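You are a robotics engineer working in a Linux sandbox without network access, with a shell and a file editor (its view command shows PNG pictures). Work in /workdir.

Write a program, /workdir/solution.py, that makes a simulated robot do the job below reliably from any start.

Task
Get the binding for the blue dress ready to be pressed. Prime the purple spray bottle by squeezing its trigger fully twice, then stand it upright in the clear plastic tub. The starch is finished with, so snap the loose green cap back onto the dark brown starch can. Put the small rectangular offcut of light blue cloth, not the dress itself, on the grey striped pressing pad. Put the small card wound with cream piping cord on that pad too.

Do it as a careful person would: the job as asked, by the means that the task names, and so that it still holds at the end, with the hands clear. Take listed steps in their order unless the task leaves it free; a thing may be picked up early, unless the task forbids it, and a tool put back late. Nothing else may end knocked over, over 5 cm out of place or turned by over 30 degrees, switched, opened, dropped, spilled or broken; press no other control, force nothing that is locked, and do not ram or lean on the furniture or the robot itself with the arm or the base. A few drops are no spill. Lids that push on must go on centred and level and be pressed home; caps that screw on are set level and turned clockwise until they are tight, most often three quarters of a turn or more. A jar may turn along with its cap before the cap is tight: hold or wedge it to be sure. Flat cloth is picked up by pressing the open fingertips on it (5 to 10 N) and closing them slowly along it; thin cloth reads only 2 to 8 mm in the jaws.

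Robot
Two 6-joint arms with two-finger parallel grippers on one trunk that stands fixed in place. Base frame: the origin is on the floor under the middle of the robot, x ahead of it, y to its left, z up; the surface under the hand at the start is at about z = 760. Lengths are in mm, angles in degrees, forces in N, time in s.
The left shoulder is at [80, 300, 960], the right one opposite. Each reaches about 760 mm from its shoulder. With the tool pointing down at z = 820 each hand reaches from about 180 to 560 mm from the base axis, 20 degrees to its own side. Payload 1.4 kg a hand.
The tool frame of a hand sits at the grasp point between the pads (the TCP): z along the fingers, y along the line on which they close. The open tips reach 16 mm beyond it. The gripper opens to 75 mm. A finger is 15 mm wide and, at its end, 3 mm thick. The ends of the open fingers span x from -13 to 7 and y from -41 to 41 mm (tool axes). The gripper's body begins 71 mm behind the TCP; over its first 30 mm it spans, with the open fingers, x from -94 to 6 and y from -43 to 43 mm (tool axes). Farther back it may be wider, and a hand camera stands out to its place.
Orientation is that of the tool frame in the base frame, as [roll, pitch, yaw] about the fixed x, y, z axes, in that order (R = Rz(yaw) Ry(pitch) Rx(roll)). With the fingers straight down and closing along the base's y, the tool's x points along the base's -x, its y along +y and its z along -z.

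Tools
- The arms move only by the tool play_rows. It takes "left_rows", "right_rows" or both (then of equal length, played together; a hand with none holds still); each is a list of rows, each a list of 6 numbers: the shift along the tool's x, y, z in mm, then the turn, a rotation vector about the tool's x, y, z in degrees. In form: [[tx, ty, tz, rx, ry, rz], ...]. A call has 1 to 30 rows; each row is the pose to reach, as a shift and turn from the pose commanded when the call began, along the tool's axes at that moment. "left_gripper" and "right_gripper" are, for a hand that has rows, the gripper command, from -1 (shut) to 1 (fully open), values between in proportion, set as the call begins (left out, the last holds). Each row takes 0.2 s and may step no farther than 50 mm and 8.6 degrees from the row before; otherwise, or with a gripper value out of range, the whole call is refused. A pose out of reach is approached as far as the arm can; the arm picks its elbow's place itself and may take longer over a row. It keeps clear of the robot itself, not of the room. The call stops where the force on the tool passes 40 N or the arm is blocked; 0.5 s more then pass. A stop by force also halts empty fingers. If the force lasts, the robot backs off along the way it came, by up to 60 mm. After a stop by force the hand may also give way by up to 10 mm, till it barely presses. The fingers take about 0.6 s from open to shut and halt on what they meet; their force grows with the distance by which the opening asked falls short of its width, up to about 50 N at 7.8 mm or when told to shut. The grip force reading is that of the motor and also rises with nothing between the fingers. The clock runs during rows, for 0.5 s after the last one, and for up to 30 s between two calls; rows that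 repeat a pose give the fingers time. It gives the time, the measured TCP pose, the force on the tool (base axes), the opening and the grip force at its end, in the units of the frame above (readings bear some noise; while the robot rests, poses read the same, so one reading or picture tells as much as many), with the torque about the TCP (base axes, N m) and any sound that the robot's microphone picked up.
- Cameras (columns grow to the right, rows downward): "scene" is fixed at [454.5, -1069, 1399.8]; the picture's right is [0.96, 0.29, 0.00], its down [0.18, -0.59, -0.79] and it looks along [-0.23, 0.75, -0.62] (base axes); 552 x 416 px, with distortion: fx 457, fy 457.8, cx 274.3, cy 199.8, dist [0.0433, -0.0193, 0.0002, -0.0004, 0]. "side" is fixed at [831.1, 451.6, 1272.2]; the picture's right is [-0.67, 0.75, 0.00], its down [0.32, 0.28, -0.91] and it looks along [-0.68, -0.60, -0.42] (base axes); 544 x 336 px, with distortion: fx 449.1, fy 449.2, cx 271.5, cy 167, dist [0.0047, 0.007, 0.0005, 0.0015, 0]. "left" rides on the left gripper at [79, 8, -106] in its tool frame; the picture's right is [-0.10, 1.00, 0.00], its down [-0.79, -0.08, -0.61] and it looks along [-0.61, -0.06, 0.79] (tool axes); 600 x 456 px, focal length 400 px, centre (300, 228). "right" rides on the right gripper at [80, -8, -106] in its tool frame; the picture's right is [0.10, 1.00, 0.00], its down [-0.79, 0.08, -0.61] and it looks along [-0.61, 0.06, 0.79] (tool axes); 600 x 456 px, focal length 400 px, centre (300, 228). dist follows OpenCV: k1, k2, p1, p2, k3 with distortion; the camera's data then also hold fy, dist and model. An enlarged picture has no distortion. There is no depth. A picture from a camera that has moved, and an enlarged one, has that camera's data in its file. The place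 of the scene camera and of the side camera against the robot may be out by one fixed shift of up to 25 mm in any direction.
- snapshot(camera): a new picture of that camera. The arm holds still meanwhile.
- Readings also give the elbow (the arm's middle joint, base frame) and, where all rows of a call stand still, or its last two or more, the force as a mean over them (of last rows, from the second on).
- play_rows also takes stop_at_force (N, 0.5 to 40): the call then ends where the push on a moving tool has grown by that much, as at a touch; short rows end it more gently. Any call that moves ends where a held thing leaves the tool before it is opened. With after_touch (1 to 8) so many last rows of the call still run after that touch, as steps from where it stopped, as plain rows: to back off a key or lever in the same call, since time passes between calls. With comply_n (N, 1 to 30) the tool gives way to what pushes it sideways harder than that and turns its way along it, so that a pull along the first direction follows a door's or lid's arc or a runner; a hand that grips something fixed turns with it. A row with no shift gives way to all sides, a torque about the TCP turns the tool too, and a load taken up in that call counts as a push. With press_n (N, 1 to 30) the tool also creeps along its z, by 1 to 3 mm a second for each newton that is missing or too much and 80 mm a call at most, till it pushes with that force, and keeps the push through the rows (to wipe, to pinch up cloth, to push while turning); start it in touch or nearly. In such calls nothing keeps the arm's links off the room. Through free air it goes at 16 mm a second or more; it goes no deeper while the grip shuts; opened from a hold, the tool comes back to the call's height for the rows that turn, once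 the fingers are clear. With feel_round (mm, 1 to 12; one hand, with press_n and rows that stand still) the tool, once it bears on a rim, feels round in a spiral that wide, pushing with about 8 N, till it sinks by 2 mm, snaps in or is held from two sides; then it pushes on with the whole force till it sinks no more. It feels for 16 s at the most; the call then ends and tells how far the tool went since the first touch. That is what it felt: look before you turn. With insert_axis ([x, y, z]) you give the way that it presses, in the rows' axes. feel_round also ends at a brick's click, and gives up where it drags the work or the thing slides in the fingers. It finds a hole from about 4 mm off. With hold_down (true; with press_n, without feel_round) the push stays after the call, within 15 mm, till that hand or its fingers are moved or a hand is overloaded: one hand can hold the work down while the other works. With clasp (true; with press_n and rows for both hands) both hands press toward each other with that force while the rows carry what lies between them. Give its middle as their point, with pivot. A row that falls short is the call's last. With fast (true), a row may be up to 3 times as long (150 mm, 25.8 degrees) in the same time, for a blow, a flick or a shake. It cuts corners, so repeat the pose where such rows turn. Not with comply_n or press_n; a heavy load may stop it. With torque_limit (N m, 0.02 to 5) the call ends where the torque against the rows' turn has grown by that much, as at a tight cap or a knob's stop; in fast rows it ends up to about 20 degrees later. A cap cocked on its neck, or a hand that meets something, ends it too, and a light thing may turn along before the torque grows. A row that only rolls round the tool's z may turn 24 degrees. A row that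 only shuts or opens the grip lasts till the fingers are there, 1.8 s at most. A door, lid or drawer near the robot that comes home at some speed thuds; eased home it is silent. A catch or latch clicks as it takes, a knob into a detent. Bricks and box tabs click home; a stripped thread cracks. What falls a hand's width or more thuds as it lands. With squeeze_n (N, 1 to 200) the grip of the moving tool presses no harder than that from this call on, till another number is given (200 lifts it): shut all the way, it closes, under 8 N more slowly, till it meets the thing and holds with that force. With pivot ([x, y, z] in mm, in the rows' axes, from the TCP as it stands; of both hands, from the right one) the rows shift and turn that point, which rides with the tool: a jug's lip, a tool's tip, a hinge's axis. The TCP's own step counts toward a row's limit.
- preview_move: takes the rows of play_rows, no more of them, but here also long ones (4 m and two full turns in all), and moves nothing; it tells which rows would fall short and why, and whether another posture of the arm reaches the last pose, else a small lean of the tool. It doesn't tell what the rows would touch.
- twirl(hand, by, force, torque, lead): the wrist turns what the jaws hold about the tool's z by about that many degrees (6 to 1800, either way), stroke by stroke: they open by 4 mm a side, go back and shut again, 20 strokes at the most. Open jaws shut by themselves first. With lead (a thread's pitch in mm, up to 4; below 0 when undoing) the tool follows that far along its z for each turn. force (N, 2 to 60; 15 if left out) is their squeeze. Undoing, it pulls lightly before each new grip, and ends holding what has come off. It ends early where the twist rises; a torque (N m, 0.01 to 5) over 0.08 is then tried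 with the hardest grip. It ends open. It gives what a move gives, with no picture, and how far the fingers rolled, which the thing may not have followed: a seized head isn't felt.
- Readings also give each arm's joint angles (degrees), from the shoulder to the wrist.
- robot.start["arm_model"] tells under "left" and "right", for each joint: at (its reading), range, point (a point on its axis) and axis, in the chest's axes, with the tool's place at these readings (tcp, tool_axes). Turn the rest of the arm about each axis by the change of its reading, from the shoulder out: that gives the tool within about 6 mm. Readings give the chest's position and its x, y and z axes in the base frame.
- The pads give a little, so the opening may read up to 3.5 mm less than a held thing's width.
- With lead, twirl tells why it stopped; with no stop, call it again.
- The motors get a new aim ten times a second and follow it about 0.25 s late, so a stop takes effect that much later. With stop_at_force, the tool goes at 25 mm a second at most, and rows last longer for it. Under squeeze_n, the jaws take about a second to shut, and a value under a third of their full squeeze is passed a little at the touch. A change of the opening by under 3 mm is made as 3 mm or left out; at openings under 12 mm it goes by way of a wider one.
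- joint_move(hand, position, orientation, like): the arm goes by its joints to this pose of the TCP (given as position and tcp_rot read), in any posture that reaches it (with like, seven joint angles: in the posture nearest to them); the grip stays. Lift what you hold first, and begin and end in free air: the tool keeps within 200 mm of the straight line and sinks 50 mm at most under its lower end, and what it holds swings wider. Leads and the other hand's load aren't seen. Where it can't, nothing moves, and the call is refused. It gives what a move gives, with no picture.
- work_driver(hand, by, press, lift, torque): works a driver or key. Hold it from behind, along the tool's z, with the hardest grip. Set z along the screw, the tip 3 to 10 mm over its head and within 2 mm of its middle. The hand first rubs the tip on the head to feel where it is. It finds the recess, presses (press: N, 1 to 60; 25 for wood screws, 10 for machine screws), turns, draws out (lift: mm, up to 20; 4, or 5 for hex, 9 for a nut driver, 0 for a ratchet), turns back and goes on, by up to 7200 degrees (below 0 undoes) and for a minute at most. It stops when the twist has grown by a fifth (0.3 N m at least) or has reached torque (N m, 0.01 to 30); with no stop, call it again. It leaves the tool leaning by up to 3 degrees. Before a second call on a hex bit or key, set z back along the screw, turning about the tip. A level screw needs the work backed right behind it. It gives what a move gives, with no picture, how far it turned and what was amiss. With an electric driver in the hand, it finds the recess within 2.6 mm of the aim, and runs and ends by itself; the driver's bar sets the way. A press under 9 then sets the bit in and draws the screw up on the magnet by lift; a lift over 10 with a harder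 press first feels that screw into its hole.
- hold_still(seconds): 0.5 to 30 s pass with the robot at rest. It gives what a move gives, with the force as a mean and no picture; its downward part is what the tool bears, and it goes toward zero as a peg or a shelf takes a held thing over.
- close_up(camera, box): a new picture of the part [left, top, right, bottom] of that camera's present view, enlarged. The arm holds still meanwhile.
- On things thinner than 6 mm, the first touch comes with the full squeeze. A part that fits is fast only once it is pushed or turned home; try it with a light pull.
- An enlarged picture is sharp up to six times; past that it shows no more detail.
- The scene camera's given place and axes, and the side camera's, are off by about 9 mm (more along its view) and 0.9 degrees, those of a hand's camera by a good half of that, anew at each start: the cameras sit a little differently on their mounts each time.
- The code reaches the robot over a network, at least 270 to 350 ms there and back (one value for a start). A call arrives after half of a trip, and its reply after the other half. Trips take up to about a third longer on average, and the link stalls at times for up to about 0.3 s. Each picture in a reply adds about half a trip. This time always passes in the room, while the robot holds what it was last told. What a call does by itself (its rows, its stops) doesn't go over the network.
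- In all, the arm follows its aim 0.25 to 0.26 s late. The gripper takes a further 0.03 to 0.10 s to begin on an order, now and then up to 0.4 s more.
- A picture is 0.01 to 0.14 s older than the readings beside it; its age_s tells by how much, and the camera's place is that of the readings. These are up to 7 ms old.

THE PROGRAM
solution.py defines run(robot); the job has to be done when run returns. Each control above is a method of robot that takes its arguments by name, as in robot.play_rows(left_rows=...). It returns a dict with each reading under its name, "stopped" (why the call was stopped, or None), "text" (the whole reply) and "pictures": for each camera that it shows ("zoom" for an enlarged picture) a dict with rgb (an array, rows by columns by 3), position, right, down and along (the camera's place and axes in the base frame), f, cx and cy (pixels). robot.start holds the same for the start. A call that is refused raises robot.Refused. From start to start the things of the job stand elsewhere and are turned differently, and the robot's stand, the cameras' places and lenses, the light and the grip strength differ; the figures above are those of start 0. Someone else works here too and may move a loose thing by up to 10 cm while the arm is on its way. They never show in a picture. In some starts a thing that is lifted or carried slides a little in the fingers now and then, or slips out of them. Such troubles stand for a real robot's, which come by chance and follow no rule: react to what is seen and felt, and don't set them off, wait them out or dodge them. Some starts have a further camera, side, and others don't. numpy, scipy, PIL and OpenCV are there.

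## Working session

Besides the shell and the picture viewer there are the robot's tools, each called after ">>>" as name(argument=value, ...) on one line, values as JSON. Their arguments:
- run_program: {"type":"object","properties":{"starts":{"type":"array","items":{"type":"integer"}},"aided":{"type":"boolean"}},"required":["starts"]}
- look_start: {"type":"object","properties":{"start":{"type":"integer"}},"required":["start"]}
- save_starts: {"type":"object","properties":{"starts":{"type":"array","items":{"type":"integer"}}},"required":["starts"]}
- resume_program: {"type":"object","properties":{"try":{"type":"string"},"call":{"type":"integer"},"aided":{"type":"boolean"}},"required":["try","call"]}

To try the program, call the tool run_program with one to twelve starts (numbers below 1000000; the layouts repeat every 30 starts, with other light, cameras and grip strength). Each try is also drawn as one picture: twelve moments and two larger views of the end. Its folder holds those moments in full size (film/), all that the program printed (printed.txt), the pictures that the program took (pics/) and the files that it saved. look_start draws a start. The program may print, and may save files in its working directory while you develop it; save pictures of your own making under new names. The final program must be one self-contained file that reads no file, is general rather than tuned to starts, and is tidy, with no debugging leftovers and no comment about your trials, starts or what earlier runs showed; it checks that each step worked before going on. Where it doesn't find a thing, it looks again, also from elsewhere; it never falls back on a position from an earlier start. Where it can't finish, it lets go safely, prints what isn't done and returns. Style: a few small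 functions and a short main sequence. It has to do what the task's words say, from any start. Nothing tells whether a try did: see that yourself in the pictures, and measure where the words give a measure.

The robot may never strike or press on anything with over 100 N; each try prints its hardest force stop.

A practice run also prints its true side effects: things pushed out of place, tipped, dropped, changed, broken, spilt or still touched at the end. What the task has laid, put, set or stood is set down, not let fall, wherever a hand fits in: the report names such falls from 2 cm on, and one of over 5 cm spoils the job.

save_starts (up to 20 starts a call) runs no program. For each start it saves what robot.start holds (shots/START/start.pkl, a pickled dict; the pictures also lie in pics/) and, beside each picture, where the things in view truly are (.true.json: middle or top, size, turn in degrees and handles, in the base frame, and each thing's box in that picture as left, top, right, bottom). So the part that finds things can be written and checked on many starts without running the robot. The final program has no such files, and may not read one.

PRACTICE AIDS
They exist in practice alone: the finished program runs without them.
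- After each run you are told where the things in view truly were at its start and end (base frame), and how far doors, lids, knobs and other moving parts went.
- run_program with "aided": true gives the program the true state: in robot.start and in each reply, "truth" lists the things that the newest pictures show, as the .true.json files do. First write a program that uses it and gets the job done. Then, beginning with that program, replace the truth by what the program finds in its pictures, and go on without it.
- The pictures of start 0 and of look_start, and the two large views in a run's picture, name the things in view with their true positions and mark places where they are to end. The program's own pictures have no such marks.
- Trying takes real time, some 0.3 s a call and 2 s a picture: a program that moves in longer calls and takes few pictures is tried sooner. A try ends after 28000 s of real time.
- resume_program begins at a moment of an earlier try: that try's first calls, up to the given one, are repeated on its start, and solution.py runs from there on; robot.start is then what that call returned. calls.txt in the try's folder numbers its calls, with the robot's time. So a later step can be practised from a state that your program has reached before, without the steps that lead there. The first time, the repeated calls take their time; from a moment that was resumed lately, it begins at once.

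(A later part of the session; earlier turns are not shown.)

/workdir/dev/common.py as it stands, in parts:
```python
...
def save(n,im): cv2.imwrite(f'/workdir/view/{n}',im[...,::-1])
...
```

>>> run_program(starts=[300,301,302,303,304,305,306,307,308,309,310,311])

```text
start 300: the program ran to its end; ended at 407 s after 168 calls; force stops 0; side effects: none; picture: runs/047_start300/film.png
truly, at the start (base frame, mm): small spray bottle middle [378.0, -247.0, 861.0], turned 22.0 degrees; small spray bottle trigger middle [350.0, -258.0, 918.0], turned to -0.0 degrees (shut 0.0, open 20.0); notions tub top [453.0, -127.0, 764.0], turned -49.0 degrees; starch can middle [223.0, -211.0, 823.0], turned 21.0 degrees; blue offcut middle [355.0, -501.0, 761.0], its own corners [[250.0, -482.0, 761.0], [372.0, -597.0, 767.0], [451.0, -527.0, 760.0], [330.0, -411.0, 760.0]], 100% lying open; pressing pad top [122.0, -560.0, 781.0], turned -45.0 degrees; card of piping cord middle [250.0, -399.0, 775.0], turned 129.0 degrees; spray button middle [223.0, -211.0, 891.0], slid to -0.0 (shut 0.0, open 2.0); starch can cap middle [304.0, -177.0, 777.0], turned -135.0 degrees; notions tub middle [453.0, -127.0, 785.0], turned -45.0 degrees; pressing pad middle [122.0, -560.0, 772.0], turned -45.0 degrees; marker pen middle [636.0, 141.0, 769.0], turned -135.0 degrees
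truly, at the end (base frame, mm): small spray bottle middle [438.0, -128.0, 865.0], turned -16.0 degrees; small spray bottle trigger middle [409.0, -120.0, 921.0], turned to -0.0 degrees (shut 0.0, open 20.0); notions tub top [453.0, -127.0, 763.0], turned -49.0 degrees; starch can middle [224.0, -211.0, 823.0], turned 20.0 degrees; blue offcut middle [142.0, -566.0, 785.0], its own corners [[41.0, -534.0, 782.0], [156.0, -619.0, 782.0], [234.0, -594.0, 781.0], [123.0, -540.0, 782.0]], 84% lying open; pressing pad top [123.0, -560.0, 781.0], turned -45.0 degrees; card of piping cord middle [-12.0, -538.0, 797.0], turned 130.0 degrees; spray button middle [224.0, -211.0, 891.0], slid to -0.0 (shut 0.0, open 2.0); starch can cap middle [224.0, -211.0, 884.0], turned -90.0 degrees; pressing pad middle [122.0, -560.0, 772.0], turned -45.0 degrees; notions tub middle [453.0, -127.0, 785.0], turned -45.0 degrees
truly, parts that move: small spray bottle trigger turns from 0 (shut) to 20 (open) degrees: -0 at the start, -0 to 20 on the way, -0 at the end; spray button slides from 0 (shut) to 2 (open) mm: -0 at the start, -0 to -0 on the way, -0 at the end; top desk pedestal drawer slides from 0 (shut) to 455 (open) mm: 0 at the start, 0 to 0 on the way, 0 at the end; bobbin cover slides from 0 (shut) to 38 (open) mm: 0 at the start, 0 to 0 on the way, 0 at the end; start button slides from 0 (shut) to 2 (open) mm: -0 at the start, -0 to -0 on the way, -0 at the end; middle desk pedestal drawer slides from 0 (shut) to 455 (open) mm: 0 at the start, 0 to 0 on the way, 0 at the end; reverse lever slides from 0 (shut) to 12 (open) mm: -0 at the start, -0 to -0 on the way, -0 at the end; presser foot lever turns from 0 (shut) to 20 (open) degrees: 14 at the start, 14 to 14 on the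 way, 14 at the end
All done.

start 301: the program ran to its end; ended at 415 s after 170 calls; force stops 0; side effects: none; picture: runs/047_start301/film.png
truly, at the start (base frame, mm): small spray bottle middle [435.0, 185.0, 861.0], turned -178.0 degrees; small spray bottle trigger middle [465.0, 186.0, 918.0], turned to -0.0 degrees (shut 0.0, open 20.0); notions tub top [410.0, 280.0, 764.0], turned -4.0 degrees; starch can middle [337.0, 21.0, 823.0], turned 2.0 degrees; blue offcut middle [605.0, -54.0, 761.0], its own corners [[518.0, -114.0, 761.0], [685.0, -109.0, 767.0], [691.0, -4.0, 760.0], [524.0, -7.0, 760.0]], 100% lying open; pressing pad top [483.0, -260.0, 781.0], turned 0.0 degrees; card of piping cord middle [441.0, 55.0, 775.0], turned 168.0 degrees; spray button middle [337.0, 21.0, 891.0], slid to -0.0 (shut 0.0, open 2.0); marker pen middle [350.0, 600.0, 769.0], turned -90.0 degrees; starch can cap middle [340.0, 140.0, 777.0], turned -90.0 degrees; notions tub middle [410.0, 280.0, 785.0], turned 0.0 degrees; pressing pad middle [483.0, -260.0, 772.0], turned 0.0 degrees; purple clip jaw middle [350.0, 798.0, 772.0], turned to -0.0 degrees (shut 0.0, open 32.0); fabric clip middle [350.0, 797.0, 764.0], turned -90.0 degrees
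truly, at the end (base frame, mm): small spray bottle middle [428.0, 276.0, 865.0], turned -180.0 degrees; small spray bottle trigger middle [458.0, 276.0, 921.0], turned to -0.0 degrees (shut 0.0, open 20.0); notions tub top [410.0, 280.0, 763.0], turned -4.0 degrees; starch can middle [337.0, 21.0, 823.0], turned 2.0 degrees; blue offcut middle [521.0, -251.0, 785.0], its own corners [[441.0, -254.0, 782.0], [562.0, -289.0, 782.0], [613.0, -226.0, 788.0], [453.0, -199.0, 782.0]], 89% lying open; pressing pad top [483.0, -260.0, 781.0], turned 0.0 degrees; card of piping cord middle [376.0, -185.0, 794.0], turned 168.0 degrees; spray button middle [337.0, 21.0, 891.0], slid to -0.0 (shut 0.0, open 2.0); starch can cap middle [337.0, 21.0, 884.0], turned -135.0 degrees; notions tub middle [410.0, 280.0, 785.0], turned 0.0 degrees; pressing pad middle [483.0, -260.0, 772.0], turned 0.0 degrees; marker pen middle [350.0, 600.0, 769.0], turned -90.0 degrees
truly, parts that move: small spray bottle trigger turns from 0 (shut) to 20 (open) degrees: -0 at the start, -0 to 20 on the way, -0 at the end; spray button slides from 0 (shut) to 2 (open) mm: -0 at the start, -0 to -0 on the way, -0 at the end; purple clip jaw turns from 0 (shut) to 32 (open) degrees: -0 at the start, -0 to -0 on the way, -0 at the end; bobbin cover slides from 0 (shut) to 38 (open) mm: 0 at the start, 0 to 0 on the way, 0 at the end; start button slides from 0 (shut) to 2 (open) mm: -0 at the start, -0 to -0 on the way, -0 at the end; reverse lever slides from 0 (shut) to 12 (open) mm: -0 at the start, -0 to -0 on the way, -0 at the end; stitch pattern dial turns from 0 (shut) to 90 (open) degrees: 0 at the start, 0 to 0 on the way, 0 at the end; stitch length dial turns from 0 (shut) to 180 (open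) degrees: 0 at the start, 0 to 0 on the way, 0 at the end
All done.

start 302: the program ran to its end; ended at 494 s after 212 calls; force stops 0; side effects: none; picture: runs/047_start302/film.png
truly, at the start (base frame, mm): small spray bottle middle [512.0, 42.0, 861.0], turned -124.0 degrees; small spray bottle trigger middle [529.0, 66.0, 918.0], turned to -0.0 degrees (shut 0.0, open 20.0); notions tub top [460.0, 230.0, 764.0], turned -4.0 degrees; starch can middle [398.0, 1.0, 823.0], turned 113.0 degrees; blue offcut middle [655.0, -104.0, 761.0], its own corners [[568.0, -164.0, 761.0], [735.0, -159.0, 767.0], [741.0, -54.0, 760.0], [574.0, -57.0, 760.0]], 100% lying open; pressing pad top [533.0, -310.0, 781.0], turned 0.0 degrees; card of piping cord middle [447.0, -89.0, 775.0], turned -95.0 degrees; spray button middle [398.0, 1.0, 891.0], slid to -0.0 (shut 0.0, open 2.0); starch can cap middle [390.0, 90.0, 777.0], turned -90.0 degrees; notions tub middle [460.0, 230.0, 785.0], turned 0.0 degrees; pressing pad middle [533.0, -310.0, 772.0], turned 0.0 degrees
truly, at the end (base frame, mm): small spray bottle middle [467.0, 227.0, 865.0], turned 180.0 degrees; small spray bottle trigger middle [497.0, 227.0, 921.0], turned to -0.0 degrees (shut 0.0, open 20.0); notions tub top [460.0, 230.0, 763.0], turned -4.0 degrees; starch can middle [398.0, 1.0, 823.0], turned 114.0 degrees; blue offcut middle [567.0, -306.0, 786.0], its own corners [[491.0, -308.0, 782.0], [638.0, -353.0, 790.0], [640.0, -250.0, 780.0], [518.0, -271.0, 781.0]], 73% lying open; pressing pad top [533.0, -310.0, 782.0], turned 0.0 degrees; card of piping cord middle [463.0, -237.0, 795.0], turned -100.0 degrees; notions tub middle [460.0, 230.0, 785.0], turned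 0.0 degrees; spray button middle [398.0, 1.0, 891.0], slid to -0.0 (shut 0.0, open 2.0); starch can cap middle [398.0, 1.0, 884.0], turned -76.0 degrees; marker pen middle [400.0, 550.0, 769.0], turned -90.0 degrees; pressing pad middle [533.0, -310.0, 773.0], turned 0.0 degrees
truly, parts that move: small spray bottle trigger turns from 0 (shut) to 20 (open) degrees: -0 at the start, -0 to 20 on the way, -0 at the end; spray button slides from 0 (shut) to 2 (open) mm: -0 at the start, -0 to -0 on the way, -0 at the end; bobbin cover slides from 0 (shut) to 38 (open) mm: 0 at the start, 0 to 0 on the way, 0 at the end; start button slides from 0 (shut) to 2 (open) mm: -0 at the start, -0 to -0 on the way, -0 at the end; stitch length dial turns from 0 (shut) to 180 (open) degrees: 0 at the start, 0 to 0 on the way, 0 at the end; reverse lever slides from 0 (shut) to 12 (open) mm: -0 at the start, -0 to -0 on the way, -0 at the end; presser foot lever turns from 0 (shut) to 20 (open) degrees: 14 at the start, 14 to 14 on the way, 14 at the end
All done.

start 303: the program ran to its end; ended at 432 s after 191 calls; force stops 0; side effects: none; picture: runs/047_start303/film.png
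truly, at the start (base frame, mm): small spray bottle middle [395.0, 80.0, 861.0], turned -165.0 degrees; small spray bottle trigger middle [424.0, 88.0, 918.0], turned to -0.0 degrees (shut 0.0, open 20.0); notions tub top [360.0, 230.0, 764.0], turned -4.0 degrees; starch can middle [264.0, -100.0, 823.0], turned -30.0 degrees; blue offcut middle [555.0, -104.0, 761.0], its own corners [[468.0, -164.0, 761.0], [635.0, -159.0, 767.0], [641.0, -54.0, 760.0], [474.0, -57.0, 760.0]], 100% lying open; pressing pad top [433.0, -310.0, 781.0], turned 0.0 degrees; card of piping cord middle [424.0, -101.0, 775.0], turned -110.0 degrees; spray button middle [264.0, -100.0, 891.0], slid to -0.0 (shut 0.0, open 2.0); marker pen middle [300.0, 550.0, 769.0], turned -90.0 degrees; pressing pad middle [433.0, -310.0, 772.0], turned 0.0 degrees; notions tub middle [360.0, 230.0, 785.0], turned 0.0 degrees; starch can cap middle [290.0, 90.0, 777.0], turned -90.0 degrees; sewing pin middle [510.0, 715.0, 761.0], turned 78.0 degrees
truly, at the end (base frame, mm): small spray bottle middle [371.0, 226.0, 865.0], turned 179.0 degrees; small spray bottle trigger middle [401.0, 226.0, 921.0], turned to -0.0 degrees (shut 0.0, open 20.0); starch can middle [264.0, -100.0, 823.0], turned -30.0 degrees; blue offcut middle [463.0, -293.0, 787.0], its own corners [[376.0, -333.0, 799.0], [533.0, -343.0, 783.0], [539.0, -238.0, 780.0], [427.0, -265.0, 781.0]], 78% lying open; pressing pad top [433.0, -310.0, 781.0], turned 0.0 degrees; card of piping cord middle [359.0, -236.0, 794.0], turned -109.0 degrees; spray button middle [264.0, -100.0, 891.0], slid to -0.0 (shut 0.0, open 2.0); starch can cap middle [264.0, -100.0, 884.0], turned -75.0 degrees; notions tub middle [360.0, 230.0, 785.0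], turned 0.0 degrees; pressing pad middle [433.0, -310.0, 772.0], turned 0.0 degrees; marker pen middle [300.0, 550.0, 769.0], turned -90.0 degrees
truly, parts that move: small spray bottle trigger turns from 0 (shut) to 20 (open) degrees: -0 at the start, -0 to 20 on the way, -0 at the end; spray button slides from 0 (shut) to 2 (open) mm: -0 at the start, -0 to -0 on the way, -0 at the end; top desk pedestal drawer slides from 0 (shut) to 455 (open) mm: 0 at the start, 0 to 0 on the way, 0 at the end; bobbin cover slides from 0 (shut) to 38 (open) mm: 0 at the start, 0 to 0 on the way, 0 at the end; stitch pattern dial turns from 0 (shut) to 90 (open) degrees: 0 at the start, 0 to 0 on the way, 0 at the end; stitch length dial turns from 0 (shut) to 180 (open) degrees: 0 at the start, 0 to 0 on the way, 0 at the end
All done.

start 304: the program ran to its end; ended at 425 s after 192 calls; force stops 0; side effects: none; picture: runs/047_start304/film.png
truly, at the start (base frame, mm): small spray bottle middle [427.0, 38.0, 861.0], turned -36.0 degrees; small spray bottle trigger middle [402.0, 56.0, 918.0], turned to -0.0 degrees (shut 0.0, open 20.0); notions tub top [360.0, 230.0, 764.0], turned -4.0 degrees; starch can middle [262.0, -78.0, 823.0], turned -158.0 degrees; blue offcut middle [555.0, -104.0, 761.0], its own corners [[468.0, -164.0, 761.0], [635.0, -159.0, 767.0], [641.0, -54.0, 760.0], [474.0, -57.0, 760.0]], 100% lying open; pressing pad top [433.0, -310.0, 781.0], turned 0.0 degrees; card of piping cord middle [428.0, -68.0, 775.0], turned 110.0 degrees; spray button middle [262.0, -78.0, 891.0], slid to -0.0 (shut 0.0, open 2.0); marker pen middle [300.0, 550.0, 769.0], turned -90.0 degrees; notions tub middle [360.0, 230.0, 785.0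], turned 0.0 degrees; pressing pad middle [433.0, -310.0, 772.0], turned 0.0 degrees; starch can cap middle [290.0, 90.0, 777.0], turned -90.0 degrees; sewing pin middle [510.0, 715.0, 761.0], turned 78.0 degrees
truly, at the end (base frame, mm): small spray bottle middle [353.0, 225.0, 865.0], turned -1.0 degrees; small spray bottle trigger middle [323.0, 226.0, 921.0], turned to -0.0 degrees (shut 0.0, open 20.0); starch can middle [262.0, -78.0, 823.0], turned -158.0 degrees; blue offcut middle [464.0, -310.0, 787.0], its own corners [[377.0, -324.0, 782.0], [499.0, -345.0, 782.0], [551.0, -280.0, 789.0], [426.0, -273.0, 781.0]], 76% lying open; pressing pad top [433.0, -310.0, 781.0], turned 0.0 degrees; card of piping cord middle [361.0, -235.0, 794.0], turned 110.0 degrees; starch can cap middle [262.0, -78.0, 884.0], turned -86.0 degrees; notions tub middle [360.0, 230.0, 785.0], turned 0.0 degrees; pressing pad middle [433.0, -310.0, 772.0], turned 0.0 degrees; marker pen middle [300.0, 550.0, 769.0], turned -90.0 degrees
truly, parts that move: small spray bottle trigger turns from 0 (shut) to 20 (open) degrees: -0 at the start, -0 to 20 on the way, -0 at the end; spray button slides from 0 (shut) to 2 (open) mm: -0 at the start, -0 to -0 on the way, -0 at the end; bobbin cover slides from 0 (shut) to 38 (open) mm: 0 at the start, 0 to 0 on the way, 0 at the end; start button slides from 0 (shut) to 2 (open) mm: -0 at the start, -0 to -0 on the way, -0 at the end; reverse lever slides from 0 (shut) to 12 (open) mm: -0 at the start, -0 to -0 on the way, -0 at the end; stitch pattern dial turns from 0 (shut) to 90 (open) degrees: 0 at the start, 0 to 0 on the way, 0 at the end; stitch length dial turns from 0 (shut) to 180 (open) degrees: 0 at the start, 0 to 0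 on the way, 0 at the end; presser foot lever turns from 0 (shut) to 20 (open) degrees: 15.2 at the start, 15.2 to 15.2 on the way, 15.2 at the end
All done.

start 305: the program ran to its end; ended at 453 s after 201 calls; force stops 0; side effects: none; picture: runs/047_start305/film.png
truly, at the start (base frame, mm): small spray bottle middle [496.0, 36.0, 861.0], turned -109.0 degrees; small spray bottle trigger middle [506.0, 64.0, 918.0], turned to -0.0 degrees (shut 0.0, open 20.0); notions tub top [410.0, 180.0, 764.0], turned -4.0 degrees; starch can middle [333.0, -41.0, 823.0], turned 111.0 degrees; blue offcut middle [605.0, -154.0, 761.0], its own corners [[518.0, -214.0, 761.0], [685.0, -209.0, 767.0], [691.0, -104.0, 760.0], [524.0, -107.0, 760.0]], 100% lying open; pressing pad top [483.0, -360.0, 781.0], turned 0.0 degrees; card of piping cord middle [482.0, -161.0, 775.0], turned -10.0 degrees; spray button middle [333.0, -41.0, 891.0], slid to -0.0 (shut 0.0, open 2.0); marker pen middle [350.0, 500.0, 769.0], turned -90.0 degrees; starch can cap middle [340.0, 40.0, 777.0], turned -90.0 degrees; purple clip jaw middle [350.0, 698.0, 772.0], turned to -0.0 degrees (shut 0.0, open 32.0); pressing pad middle [483.0, -360.0, 772.0], turned 0.0 degrees; fabric clip middle [350.0, 697.0, 764.0], turned -90.0 degrees; notions tub middle [410.0, 180.0, 785.0], turned 0.0 degrees
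truly, at the end (base frame, mm): small spray bottle middle [424.0, 174.0, 865.0], turned 179.0 degrees; small spray bottle trigger middle [454.0, 173.0, 921.0], turned to -0.0 degrees (shut 0.0, open 20.0); starch can middle [334.0, -42.0, 823.0], turned 111.0 degrees; blue offcut middle [498.0, -340.0, 786.0], its own corners [[408.0, -370.0, 802.0], [567.0, -389.0, 789.0], [567.0, -286.0, 780.0], [475.0, -305.0, 783.0]], 78% lying open; pressing pad top [483.0, -360.0, 781.0], turned 0.0 degrees; card of piping cord middle [370.0, -286.0, 794.0], turned -10.0 degrees; spray button middle [334.0, -42.0, 891.0], slid to -0.0 (shut 0.0, open 2.0); starch can cap middle [334.0, -42.0, 884.0], turned -90.0 degrees; notions tub middle [410.0, 180.0, 785.0], turned 0.0 degrees; marker pen middle [350.0, 500.0, 769.0], turned -90.0 degrees; pressing pad middle [483.0, -360.0, 772.0], turned 0.0 degrees
truly, parts that move: small spray bottle trigger turns from 0 (shut) to 20 (open) degrees: -0 at the start, -0 to 20 on the way, -0 at the end; spray button slides from 0 (shut) to 2 (open) mm: -0 at the start, -0 to -0 on the way, -0 at the end; purple clip jaw turns from 0 (shut) to 32 (open) degrees: -0 at the start, -0 to -0 on the way, -0 at the end; bobbin cover slides from 0 (shut) to 38 (open) mm: 0 at the start, 0 to 0 on the way, 0 at the end; start button slides from 0 (shut) to 2 (open) mm: -0 at the start, -0 to -0 on the way, -0 at the end; reverse lever slides from 0 (shut) to 12 (open) mm: -0 at the start, -0 to -0 on the way, -0 at the end; stitch pattern dial turns from 0 (shut) to 90 (open) degrees: 0 at the start, 0 to 0 on the way, 0 at the end; stitch length dial turns from 0 (shut) to 180 (open) degrees: 0 at the start, 0 to 0 on the way, 0 at the end
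All done.

start 306: the program ran to its end; ended at 520 s after 226 calls; force stops 0; side effects: none; picture: runs/047_start306/film.png
truly, at the start (base frame, mm): small spray bottle middle [509.0, -27.0, 861.0], turned 178.0 degrees; small spray bottle trigger middle [539.0, -28.0, 918.0], turned to -0.0 degrees (shut 0.0, open 20.0); notions tub top [460.0, 180.0, 764.0], turned -4.0 degrees; starch can middle [365.0, -46.0, 823.0], turned -129.0 degrees; blue offcut middle [655.0, -154.0, 761.0], its own corners [[568.0, -214.0, 761.0], [735.0, -209.0, 767.0], [741.0, -104.0, 760.0], [574.0, -107.0, 760.0]], 100% lying open; pressing pad top [533.0, -360.0, 781.0], turned 0.0 degrees; card of piping cord middle [494.0, -134.0, 775.0], turned 104.0 degrees; spray button middle [365.0, -46.0, 891.0], slid to -0.0 (shut 0.0, open 2.0); starch can cap middle [390.0, 40.0, 777.0], turned -90.0 degrees; notions tub middle [460.0, 180.0, 785.0], turned 0.0 degrees; pressing pad middle [533.0, -360.0, 772.0], turned 0.0 degrees
truly, at the end (base frame, mm): small spray bottle middle [467.0, 183.0, 865.0], turned -150.0 degrees; small spray bottle trigger middle [493.0, 198.0, 921.0], turned to -0.0 degrees (shut 0.0, open 20.0); starch can middle [363.0, -46.0, 823.0], turned -128.0 degrees; blue offcut middle [571.0, -350.0, 788.0], its own corners [[504.0, -368.0, 782.0], [634.0, -395.0, 782.0], [651.0, -304.0, 780.0], [528.0, -354.0, 784.0]], 73% lying open; pressing pad top [533.0, -360.0, 781.0], turned 0.0 degrees; card of piping cord middle [461.0, -285.0, 794.0], turned 104.0 degrees; spray button middle [363.0, -46.0, 891.0], slid to -0.0 (shut 0.0, open 2.0); starch can cap middle [363.0, -46.0, 884.0], turned -113.0 degrees; notions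 tub middle [460.0, 180.0, 785.0], turned 0.0 degrees; marker pen middle [400.0, 500.0, 769.0], turned -90.0 degrees; pressing pad middle [533.0, -360.0, 772.0], turned 0.0 degrees
truly, parts that move: small spray bottle trigger turns from 0 (shut) to 20 (open) degrees: -0 at the start, -0 to 20 on the way, -0 at the end; spray button slides from 0 (shut) to 2 (open) mm: -0 at the start, -0 to -0 on the way, -0 at the end; bobbin cover slides from 0 (shut) to 38 (open) mm: 0 at the start, 0 to 0 on the way, 0 at the end; start button slides from 0 (shut) to 2 (open) mm: -0 at the start, -0 to -0 on the way, -0 at the end; reverse lever slides from 0 (shut) to 12 (open) mm: -0 at the start, -0 to -0 on the way, -0 at the end; stitch pattern dial turns from 0 (shut) to 90 (open) degrees: 0 at the start, 0 to 0 on the way, 0 at the end; stitch length dial turns from 0 (shut) to 180 (open) degrees: 0 at the start, 0 to 0 on the way, 0 at the end; presser foot lever turns from 0 (shut) to 20 (open) degrees: 14 at the start, 14 to 14 on the way, 14 at the end
Trouble: the bottle slipped out of the fingers.
All done.

start 307: the program ran to its end; ended at 434 s after 196 calls; force stops 0; side effects: none; picture: runs/047_start307/film.png
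truly, at the start (base frame, mm): small spray bottle middle [459.0, 131.0, 861.0], turned -170.0 degrees; small spray bottle trigger middle [489.0, 136.0, 918.0], turned to -0.0 degrees (shut 0.0, open 20.0); notions tub top [410.0, 230.0, 764.0], turned -4.0 degrees; starch can middle [379.0, 8.0, 823.0], turned 128.0 degrees; blue offcut middle [605.0, -104.0, 761.0], its own corners [[518.0, -164.0, 761.0], [685.0, -159.0, 767.0], [691.0, -54.0, 760.0], [524.0, -57.0, 760.0]], 100% lying open; pressing pad top [483.0, -310.0, 781.0], turned 0.0 degrees; card of piping cord middle [423.0, -109.0, 775.0], turned -6.0 degrees; spray button middle [379.0, 8.0, 891.0], slid to -0.0 (shut 0.0, open 2.0); starch can cap middle [340.0, 90.0, 777.0], turned -90.0 degrees; notions tub middle [410.0, 230.0, 785.0], turned 0.0 degrees; pressing pad middle [483.0, -310.0, 772.0], turned 0.0 degrees
truly, at the end (base frame, mm): small spray bottle middle [422.0, 227.0, 865.0], turned 179.0 degrees; small spray bottle trigger middle [451.0, 227.0, 921.0], turned to -0.0 degrees (shut 0.0, open 20.0); notions tub top [410.0, 230.0, 763.0], turned -4.0 degrees; starch can middle [378.0, 8.0, 823.0], turned 126.0 degrees; blue offcut middle [515.0, -307.0, 787.0], its own corners [[435.0, -315.0, 782.0], [587.0, -348.0, 792.0], [592.0, -255.0, 780.0], [462.0, -273.0, 781.0]], 75% lying open; pressing pad top [483.0, -310.0, 781.0], turned 0.0 degrees; card of piping cord middle [409.0, -235.0, 794.0], turned -4.0 degrees; notions tub middle [410.0, 230.0, 785.0], turned 0.0 degrees; spray button middle [378.0, 8.0, 891.0], slid to -0.0 (shut 0.0, open 2.0); starch can cap middle [378.0, 8.0, 884.0], turned -84.0 degrees; marker pen middle [350.0, 550.0, 769.0], turned -90.0 degrees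; pressing pad middle [483.0, -310.0, 772.0], turned 0.0 degrees
truly, parts that move: small spray bottle trigger turns from 0 (shut) to 20 (open) degrees: -0 at the start, -0 to 20 on the way, -0 at the end; spray button slides from 0 (shut) to 2 (open) mm: -0 at the start, -0 to -0 on the way, -0 at the end; bobbin cover slides from 0 (shut) to 38 (open) mm: 0 at the start, 0 to 0 on the way, 0 at the end; start button slides from 0 (shut) to 2 (open) mm: -0 at the start, -0 to -0 on the way, -0 at the end; stitch pattern dial turns from 0 (shut) to 90 (open) degrees: 0 at the start, 0 to 0 on the way, 0 at the end; stitch length dial turns from 0 (shut) to 180 (open) degrees: 0 at the start, 0 to 0 on the way, 0 at the end; reverse lever slides from 0 (shut) to 12 (open) mm: -0 at the start, -0 to -0 on the way, -0 at the end
All done.

start 308: the program ran to its end; ended at 460 s after 200 calls; force stops 0; side effects: none; picture: runs/047_start308/film.png
truly, at the start (base frame, mm): small spray bottle middle [394.0, 113.0, 861.0], turned -168.0 degrees; small spray bottle trigger middle [423.0, 119.0, 918.0], turned to -0.0 degrees (shut 0.0, open 20.0); notions tub top [360.0, 230.0, 764.0], turned -4.0 degrees; starch can middle [444.0, 18.0, 823.0], turned -41.0 degrees; blue offcut middle [555.0, -104.0, 761.0], its own corners [[468.0, -164.0, 761.0], [635.0, -159.0, 767.0], [641.0, -54.0, 760.0], [474.0, -57.0, 760.0]], 100% lying open; pressing pad top [433.0, -310.0, 781.0], turned 0.0 degrees; card of piping cord middle [364.0, -102.0, 775.0], turned -161.0 degrees; starch can cap middle [290.0, 90.0, 777.0], turned -90.0 degrees; spray button middle [444.0, 18.0, 891.0], slid to -0.0 (shut 0.0, open 2.0); notions tub middle [360.0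, 230.0, 785.0], turned 0.0 degrees; pressing pad middle [433.0, -310.0, 772.0], turned 0.0 degrees
truly, at the end (base frame, mm): small spray bottle middle [376.0, 228.0, 865.0], turned 179.0 degrees; small spray bottle trigger middle [406.0, 227.0, 921.0], turned to -0.0 degrees (shut 0.0, open 20.0); notions tub top [360.0, 230.0, 763.0], turned -4.0 degrees; starch can middle [444.0, 18.0, 823.0], turned -41.0 degrees; blue offcut middle [478.0, -304.0, 789.0], its own corners [[388.0, -330.0, 802.0], [519.0, -342.0, 783.0], [563.0, -269.0, 781.0], [435.0, -269.0, 781.0]], 69% lying open; pressing pad top [433.0, -310.0, 781.0], turned 0.0 degrees; card of piping cord middle [361.0, -237.0, 795.0], turned -161.0 degrees; notions tub middle [360.0, 230.0, 785.0], turned 0.0 degrees; pressing pad middle [433.0, -310.0, 772.0], turned 0.0 degrees; marker pen middle [300.0, 550.0, 769.0], turned -90.0 degrees; spray button middle [444.0, 18.0, 891.0], slid to -0.0 (shut 0.0, open 2.0); starch can cap middle [444.0, 18.0, 884.0], turned -135.0 degrees
truly, parts that move: small spray bottle trigger turns from 0 (shut) to 20 (open) degrees: -0 at the start, -0 to 20 on the way, -0 at the end; spray button slides from 0 (shut) to 2 (open) mm: -0 at the start, -0 to -0 on the way, -0 at the end; bobbin cover slides from 0 (shut) to 38 (open) mm: 0 at the start, 0 to 0 on the way, 0 at the end; start button slides from 0 (shut) to 2 (open) mm: -0 at the start, -0 to -0 on the way, -0 at the end; stitch pattern dial turns from 0 (shut) to 90 (open) degrees: 0 at the start, 0 to 0 on the way, 0 at the end; stitch length dial turns from 0 (shut) to 180 (open) degrees: 0 at the start, 0 to 0 on the way, 0 at the end; reverse lever slides from 0 (shut) to 12 (open) mm: -0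 at the start, -0 to -0 on the way, -0 at the end
All done.

start 309: the program ran to its end; ended at 447 s after 201 calls; force stops 0; side effects: none; picture: runs/047_start309/film.png
truly, at the start (base frame, mm): small spray bottle middle [512.0, 62.0, 861.0], turned 142.0 degrees; small spray bottle trigger middle [536.0, 44.0, 918.0], turned to -0.0 degrees (shut 0.0, open 20.0); notions tub top [460.0, 280.0, 764.0], turned -4.0 degrees; starch can middle [383.0, 58.0, 823.0], turned -88.0 degrees; blue offcut middle [655.0, -54.0, 761.0], its own corners [[568.0, -114.0, 761.0], [735.0, -109.0, 767.0], [741.0, -4.0, 760.0], [574.0, -7.0, 760.0]], 100% lying open; pressing pad top [533.0, -260.0, 781.0], turned 0.0 degrees; card of piping cord middle [450.0, -50.0, 775.0], turned 11.0 degrees; spray button middle [383.0, 58.0, 891.0], slid to -0.0 (shut 0.0, open 2.0); starch can cap middle [390.0, 140.0, 777.0], turned -90.0 degrees; notions tub middle [460.0, 280.0, 785.0], turned 0.0 degrees; pressing pad middle [533.0, -260.0, 772.0], turned 0.0 degrees
truly, at the end (base frame, mm): small spray bottle middle [475.0, 276.0, 865.0], turned -179.0 degrees; small spray bottle trigger middle [505.0, 276.0, 921.0], turned to -0.0 degrees (shut 0.0, open 20.0); notions tub top [460.0, 280.0, 763.0], turned -4.0 degrees; starch can middle [383.0, 58.0, 823.0], turned -88.0 degrees; blue offcut middle [563.0, -253.0, 786.0], its own corners [[468.0, -288.0, 785.0], [629.0, -305.0, 786.0], [643.0, -203.0, 789.0], [532.0, -211.0, 781.0]], 74% lying open; pressing pad top [533.0, -260.0, 781.0], turned 0.0 degrees; card of piping cord middle [457.0, -184.0, 794.0], turned 11.0 degrees; spray button middle [383.0, 58.0, 891.0], slid to -0.0 (shut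 0.0, open 2.0); starch can cap middle [383.0, 58.0, 884.0], turned -90.0 degrees; notions tub middle [460.0, 280.0, 785.0], turned 0.0 degrees; pressing pad middle [533.0, -260.0, 772.0], turned 0.0 degrees
truly, parts that move: small spray bottle trigger turns from 0 (shut) to 20 (open) degrees: -0 at the start, -0 to 20 on the way, -0 at the end; spray button slides from 0 (shut) to 2 (open) mm: -0 at the start, -0 to -0 on the way, -0 at the end; bobbin cover slides from 0 (shut) to 38 (open) mm: 0 at the start, 0 to 0 on the way, 0 at the end; start button slides from 0 (shut) to 2 (open) mm: -0 at the start, -0 to -0 on the way, -0 at the end; reverse lever slides from 0 (shut) to 12 (open) mm: -0 at the start, -0 to -0 on the way, -0 at the end; stitch pattern dial turns from 0 (shut) to 90 (open) degrees: 0 at the start, 0 to 0 on the way, 0 at the end; stitch length dial turns from 0 (shut) to 180 (open) degrees: 0 at the start, 0 to 0 on the way, 0 at the end
All done.

start 310: the program ran to its end; ended at 438 s after 192 calls; force stops 0; side effects: none; picture: runs/047_start310/film.png
truly, at the start (base frame, mm): small spray bottle middle [439.0, 103.0, 861.0], turned 163.0 degrees; small spray bottle trigger middle [468.0, 95.0, 918.0], turned to -0.0 degrees (shut 0.0, open 20.0); notions tub top [410.0, 230.0, 764.0], turned -4.0 degrees; starch can middle [409.0, 16.0, 823.0], turned -53.0 degrees; blue offcut middle [605.0, -104.0, 761.0], its own corners [[518.0, -164.0, 761.0], [685.0, -159.0, 767.0], [691.0, -54.0, 760.0], [524.0, -57.0, 760.0]], 100% lying open; pressing pad top [483.0, -310.0, 781.0], turned 0.0 degrees; card of piping cord middle [495.0, -19.0, 775.0], turned 102.0 degrees; spray button middle [409.0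, 16.0, 891.0], slid to -0.0 (shut 0.0, open 2.0); starch can cap middle [340.0, 90.0, 777.0], turned -90.0 degrees; notions tub middle [410.0, 230.0, 785.0], turned 0.0 degrees; pressing pad middle [483.0, -310.0, 772.0], turned 0.0 degrees
truly, at the end (base frame, mm): small spray bottle middle [422.0, 228.0, 865.0], turned 179.0 degrees; small spray bottle trigger middle [452.0, 227.0, 921.0], turned to -0.0 degrees (shut 0.0, open 20.0); notions tub top [410.0, 230.0, 763.0], turned -4.0 degrees; starch can middle [410.0, 15.0, 823.0], turned -52.0 degrees; blue offcut middle [518.0, -294.0, 787.0], its own corners [[426.0, -334.0, 782.0], [592.0, -342.0, 786.0], [590.0, -241.0, 781.0], [477.0, -300.0, 788.0]], 76% lying open; pressing pad top [483.0, -310.0, 781.0], turned 0.0 degrees; card of piping cord middle [413.0, -234.0, 794.0], turned 101.0 degrees; notions tub middle [410.0, 230.0, 785.0], turned 0.0 degrees; spray button middle [410.0, 15.0, 891.0], slid to -0.0 (shut 0.0, open 2.0); starch can cap middle [410.0, 15.0, 884.0], turned -75.0 degrees; pressing pad middle [483.0, -310.0, 772.0], turned 0.0 degrees; marker pen middle [350.0, 550.0, 769.0], turned -90.0 degrees
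truly, parts that move: small spray bottle trigger turns from 0 (shut) to 20 (open) degrees: -0 at the start, -0 to 20 on the way, -0 at the end; spray button slides from 0 (shut) to 2 (open) mm: -0 at the start, -0 to -0 on the way, -0 at the end; top desk pedestal drawer slides from 0 (shut) to 455 (open) mm: 0 at the start, 0 to 0 on the way, 0 at the end; bobbin cover slides from 0 (shut) to 38 (open) mm: 0 at the start, 0 to 0 on the way, 0 at the end; stitch length dial turns from 0 (shut) to 180 (open) degrees: 0 at the start, 0 to 0 on the way, 0 at the end; presser foot lever turns from 0 (shut) to 20 (open) degrees: 15.3 at the start, 15.3 to 15.3 on the way, 15.3 at the end
All done.

start 311: the program ran to its end; ended at 445 s after 203 calls; force stops 0; side effects: none; picture: runs/047_start311/film.png
truly, at the start (base frame, mm): small spray bottle middle [530.0, 55.0, 861.0], turned 86.0 degrees; small spray bottle trigger middle [528.0, 25.0, 918.0], turned to -0.0 degrees (shut 0.0, open 20.0); notions tub top [460.0, 280.0, 764.0], turned -4.0 degrees; starch can middle [357.0, -1.0, 823.0], turned 131.0 degrees; blue offcut middle [655.0, -54.0, 761.0], its own corners [[568.0, -114.0, 761.0], [735.0, -109.0, 767.0], [741.0, -4.0, 760.0], [574.0, -7.0, 760.0]], 100% lying open; pressing pad top [533.0, -260.0, 781.0], turned 0.0 degrees; card of piping cord middle [524.0, -58.0, 775.0], turned -86.0 degrees; spray button middle [357.0, -1.0, 891.0], slid to -0.0 (shut 0.0, open 2.0); starch can cap middle [390.0, 140.0, 777.0], turned -90.0 degrees; notions tub middle [460.0, 280.0, 785.0], turned 0.0 degrees; pressing pad middle [533.0, -260.0, 772.0], turned 0.0 degrees
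truly, at the end (base frame, mm): small spray bottle middle [453.0, 275.0, 865.0], turned -1.0 degrees; small spray bottle trigger middle [423.0, 275.0, 921.0], turned to -0.0 degrees (shut 0.0, open 20.0); notions tub top [460.0, 280.0, 763.0], turned -4.0 degrees; starch can middle [358.0, -3.0, 823.0], turned 131.0 degrees; blue offcut middle [570.0, -248.0, 785.0], its own corners [[491.0, -284.0, 782.0], [634.0, -291.0, 782.0], [650.0, -196.0, 780.0], [507.0, -219.0, 781.0]], 93% lying open; pressing pad top [533.0, -260.0, 781.0], turned 0.0 degrees; card of piping cord middle [422.0, -188.0, 794.0], turned -87.0 degrees; spray button middle [358.0, -3.0, 891.0], slid to -0.0 (shut 0.0, open 2.0); starch can cap middle [358.0, -3.0, 884.0], turned -134.0 degrees; notions tub middle [460.0, 280.0, 785.0], turned 0.0 degrees
truly, parts that move: small spray bottle trigger turns from 0 (shut) to 20 (open) degrees: -0 at the start, -0 to 20 on the way, -0 at the end; spray button slides from 0 (shut) to 2 (open) mm: -0 at the start, -0 to -0 on the way, -0 at the end; middle desk pedestal drawer slides from 0 (shut) to 455 (open) mm: 0 at the start, 0 to 0 on the way, 0 at the end; stitch pattern dial turns from 0 (shut) to 90 (open) degrees: 0 at the start, 0 to 0 on the way, 0 at the end; stitch length dial turns from 0 (shut) to 180 (open) degrees: 0 at the start, 0 to 0 on the way, 0 at the end
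All done.
```

```bash
cd /workdir; cmp solution.py dev/solution_047.py && echo same; wc solution.py; python -c "import ast,sys; ast.parse(open('solution.py').read()); print('ok')"; grep -nE "open\(|np\.load|pickle|imwrite|\.save\(|truth" solution.py | cut -c1-200 | head; ls; ls -d */ | tail -20; awk '{ if (length($0) > 200) print NR": "length($0) }' solution.py | head
```

```text
same
 1701 10300 80618 solution.py
ok
__pycache__
dev
pics
runs
shots
solution.py
start0
view
__pycache__/
dev/
pics/
runs/
shots/
start0/
view/
```

```bash
cd /workdir; find . -maxdepth 3 -path '*047*' | grep -v dev/ | head -60
```

```text
./runs/047_start303
./runs/047_start303/film
./runs/047_start303/calls.txt
./runs/047_start303/solution.py
./runs/047_start303/printed.txt
./runs/047_start303/pics
./runs/047_start303/film.png
./runs/047_start300
./runs/047_start300/film
./runs/047_start300/calls.txt
./runs/047_start300/solution.py
./runs/047_start300/printed.txt
./runs/047_start300/pics
./runs/047_start300/film.png
./runs/047_start309
./runs/047_start309/film
./runs/047_start309/calls.txt
./runs/047_start309/solution.py
./runs/047_start309/printed.txt
./runs/047_start309/pics
./runs/047_start309/film.png
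./runs/047_start304
./runs/047_start304/film
./runs/047_start304/calls.txt
./runs/047_start304/solution.py
./runs/047_start304/printed.txt
./runs/047_start304/pics
./runs/047_start304/film.png
./runs/047_start307
./runs/047_start307/film
./runs/047_start307/calls.txt
./runs/047_start307/solution.py
./runs/047_start307/printed.txt
./runs/047_start307/pics
./runs/047_start307/film.png
./runs/047_start302
./runs/047_start302/film
./runs/047_start302/calls.txt
./runs/047_start302/solution.py
./runs/047_start302/printed.txt
./runs/047_start302/pics
./runs/047_start302/film.png
./runs/047_start305
./runs/047_start305/film
./runs/047_start305/calls.txt
./runs/047_start305/solution.py
./runs/047_start305/printed.txt
./runs/047_start305/pics
./runs/047_start305/film.png
./runs/047_start308
./runs/047_start308/film
./runs/047_start308/calls.txt
./runs/047_start308/solution.py
./runs/047_start308/printed.txt
./runs/047_start308/pics
./runs/047_start308/film.png
./runs/047_start311
./runs/047_start311/film
./runs/047_start311/calls.txt
./runs/047_start311/solution.py
```

```bash
cd /workdir; ls runs/047_start300/film; for s in 300 301 302 303 304 305 306 307 308 309 310 311; do cmp solution.py runs/047_start$s/solution.py; echo "== $s"; cut -c1-200 runs/047_start$s/printed.txt | tail -8; done; python -c "
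from PIL import Image
import glob
for f in sorted(glob.glob('runs/047_start300/film/*'))+['runs/047_start300/film.png']: print(f, Image.open(f).size if f.endswith(('png','jpg')) else '')"
```

```text
00_0s.png
01_20s.png
02_44s.png
03_71s.png
04_116s.png
05_138s.png
06_167s.png
07_200s.png
08_241s.png
09_302s.png
10_360s.png
11_407s.png
== 300
All done.
== 301
All done.
== 302
All done.
== 303
All done.
== 304
All done.
== 305
All done.
== 306
Trouble: the bottle slipped out of the fingers.
All done.
== 307
All done.
== 308
All done.
== 309
All done.
== 310
All done.
== 311
All done.
runs/047_start300/film/00_0s.png (640, 400)
runs/047_start300/film/01_20s.png (640, 400)
runs/047_start300/film/02_44s.png (640, 400)
runs/047_start300/film/03_71s.png (640, 400)
runs/047_start300/film/04_116s.png (640, 400)
runs/047_start300/film/05_138s.png (640, 400)
runs/047_start300/film/06_167s.png (640, 400)
runs/047_start300/film/07_200s.png (640, 400)
runs/047_start300/film/08_241s.png (640, 400)
runs/047_start300/film/09_302s.png (640, 400)
runs/047_start300/film/10_360s.png (640, 400)
runs/047_start300/film/11_407s.png (640, 400)
runs/047_start300/film.png (1280, 1000)
```

View /workdir/runs/047_start306/film.png

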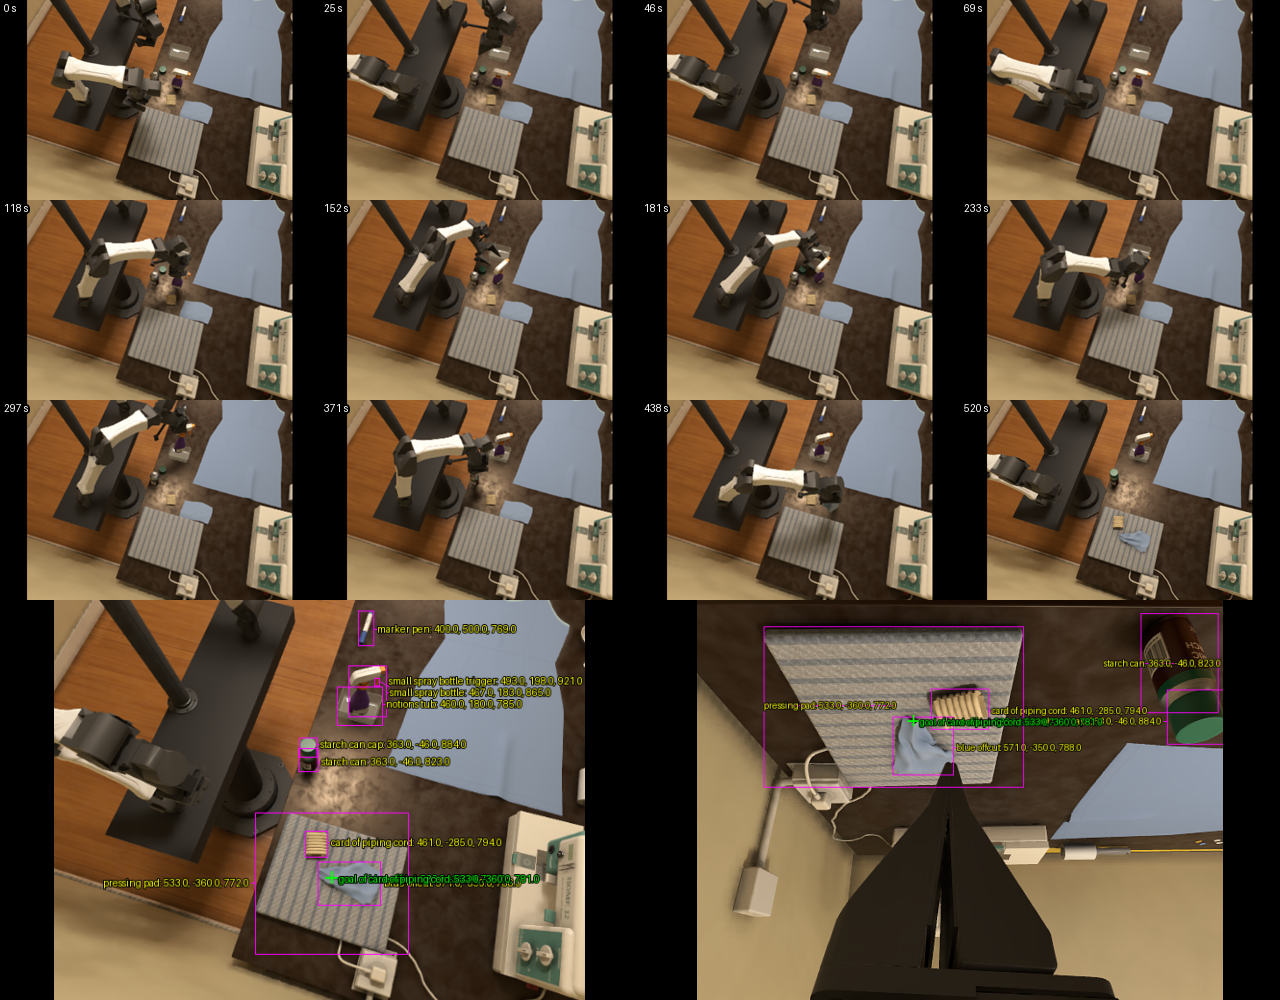

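```bash
cd /workdir; python -c "
from PIL import Image, ImageDraw
import glob
W=Image.new('RGB',(3*540,4*400))
for i,s in enumerate(range(300,312)):
    f=sorted(glob.glob(f'runs/047_start{s}/film/*'))[-1]
    im=Image.open(f).convert('RGB').crop((50,0,590,400)); ImageDraw.Draw(im).text((8,8),str(s),fill=(255,255,0))
    W.paste(im,((i%3)*540,(i//3)*400))
W.save('view/ends_047.png')"
```

```text
(no output)
```

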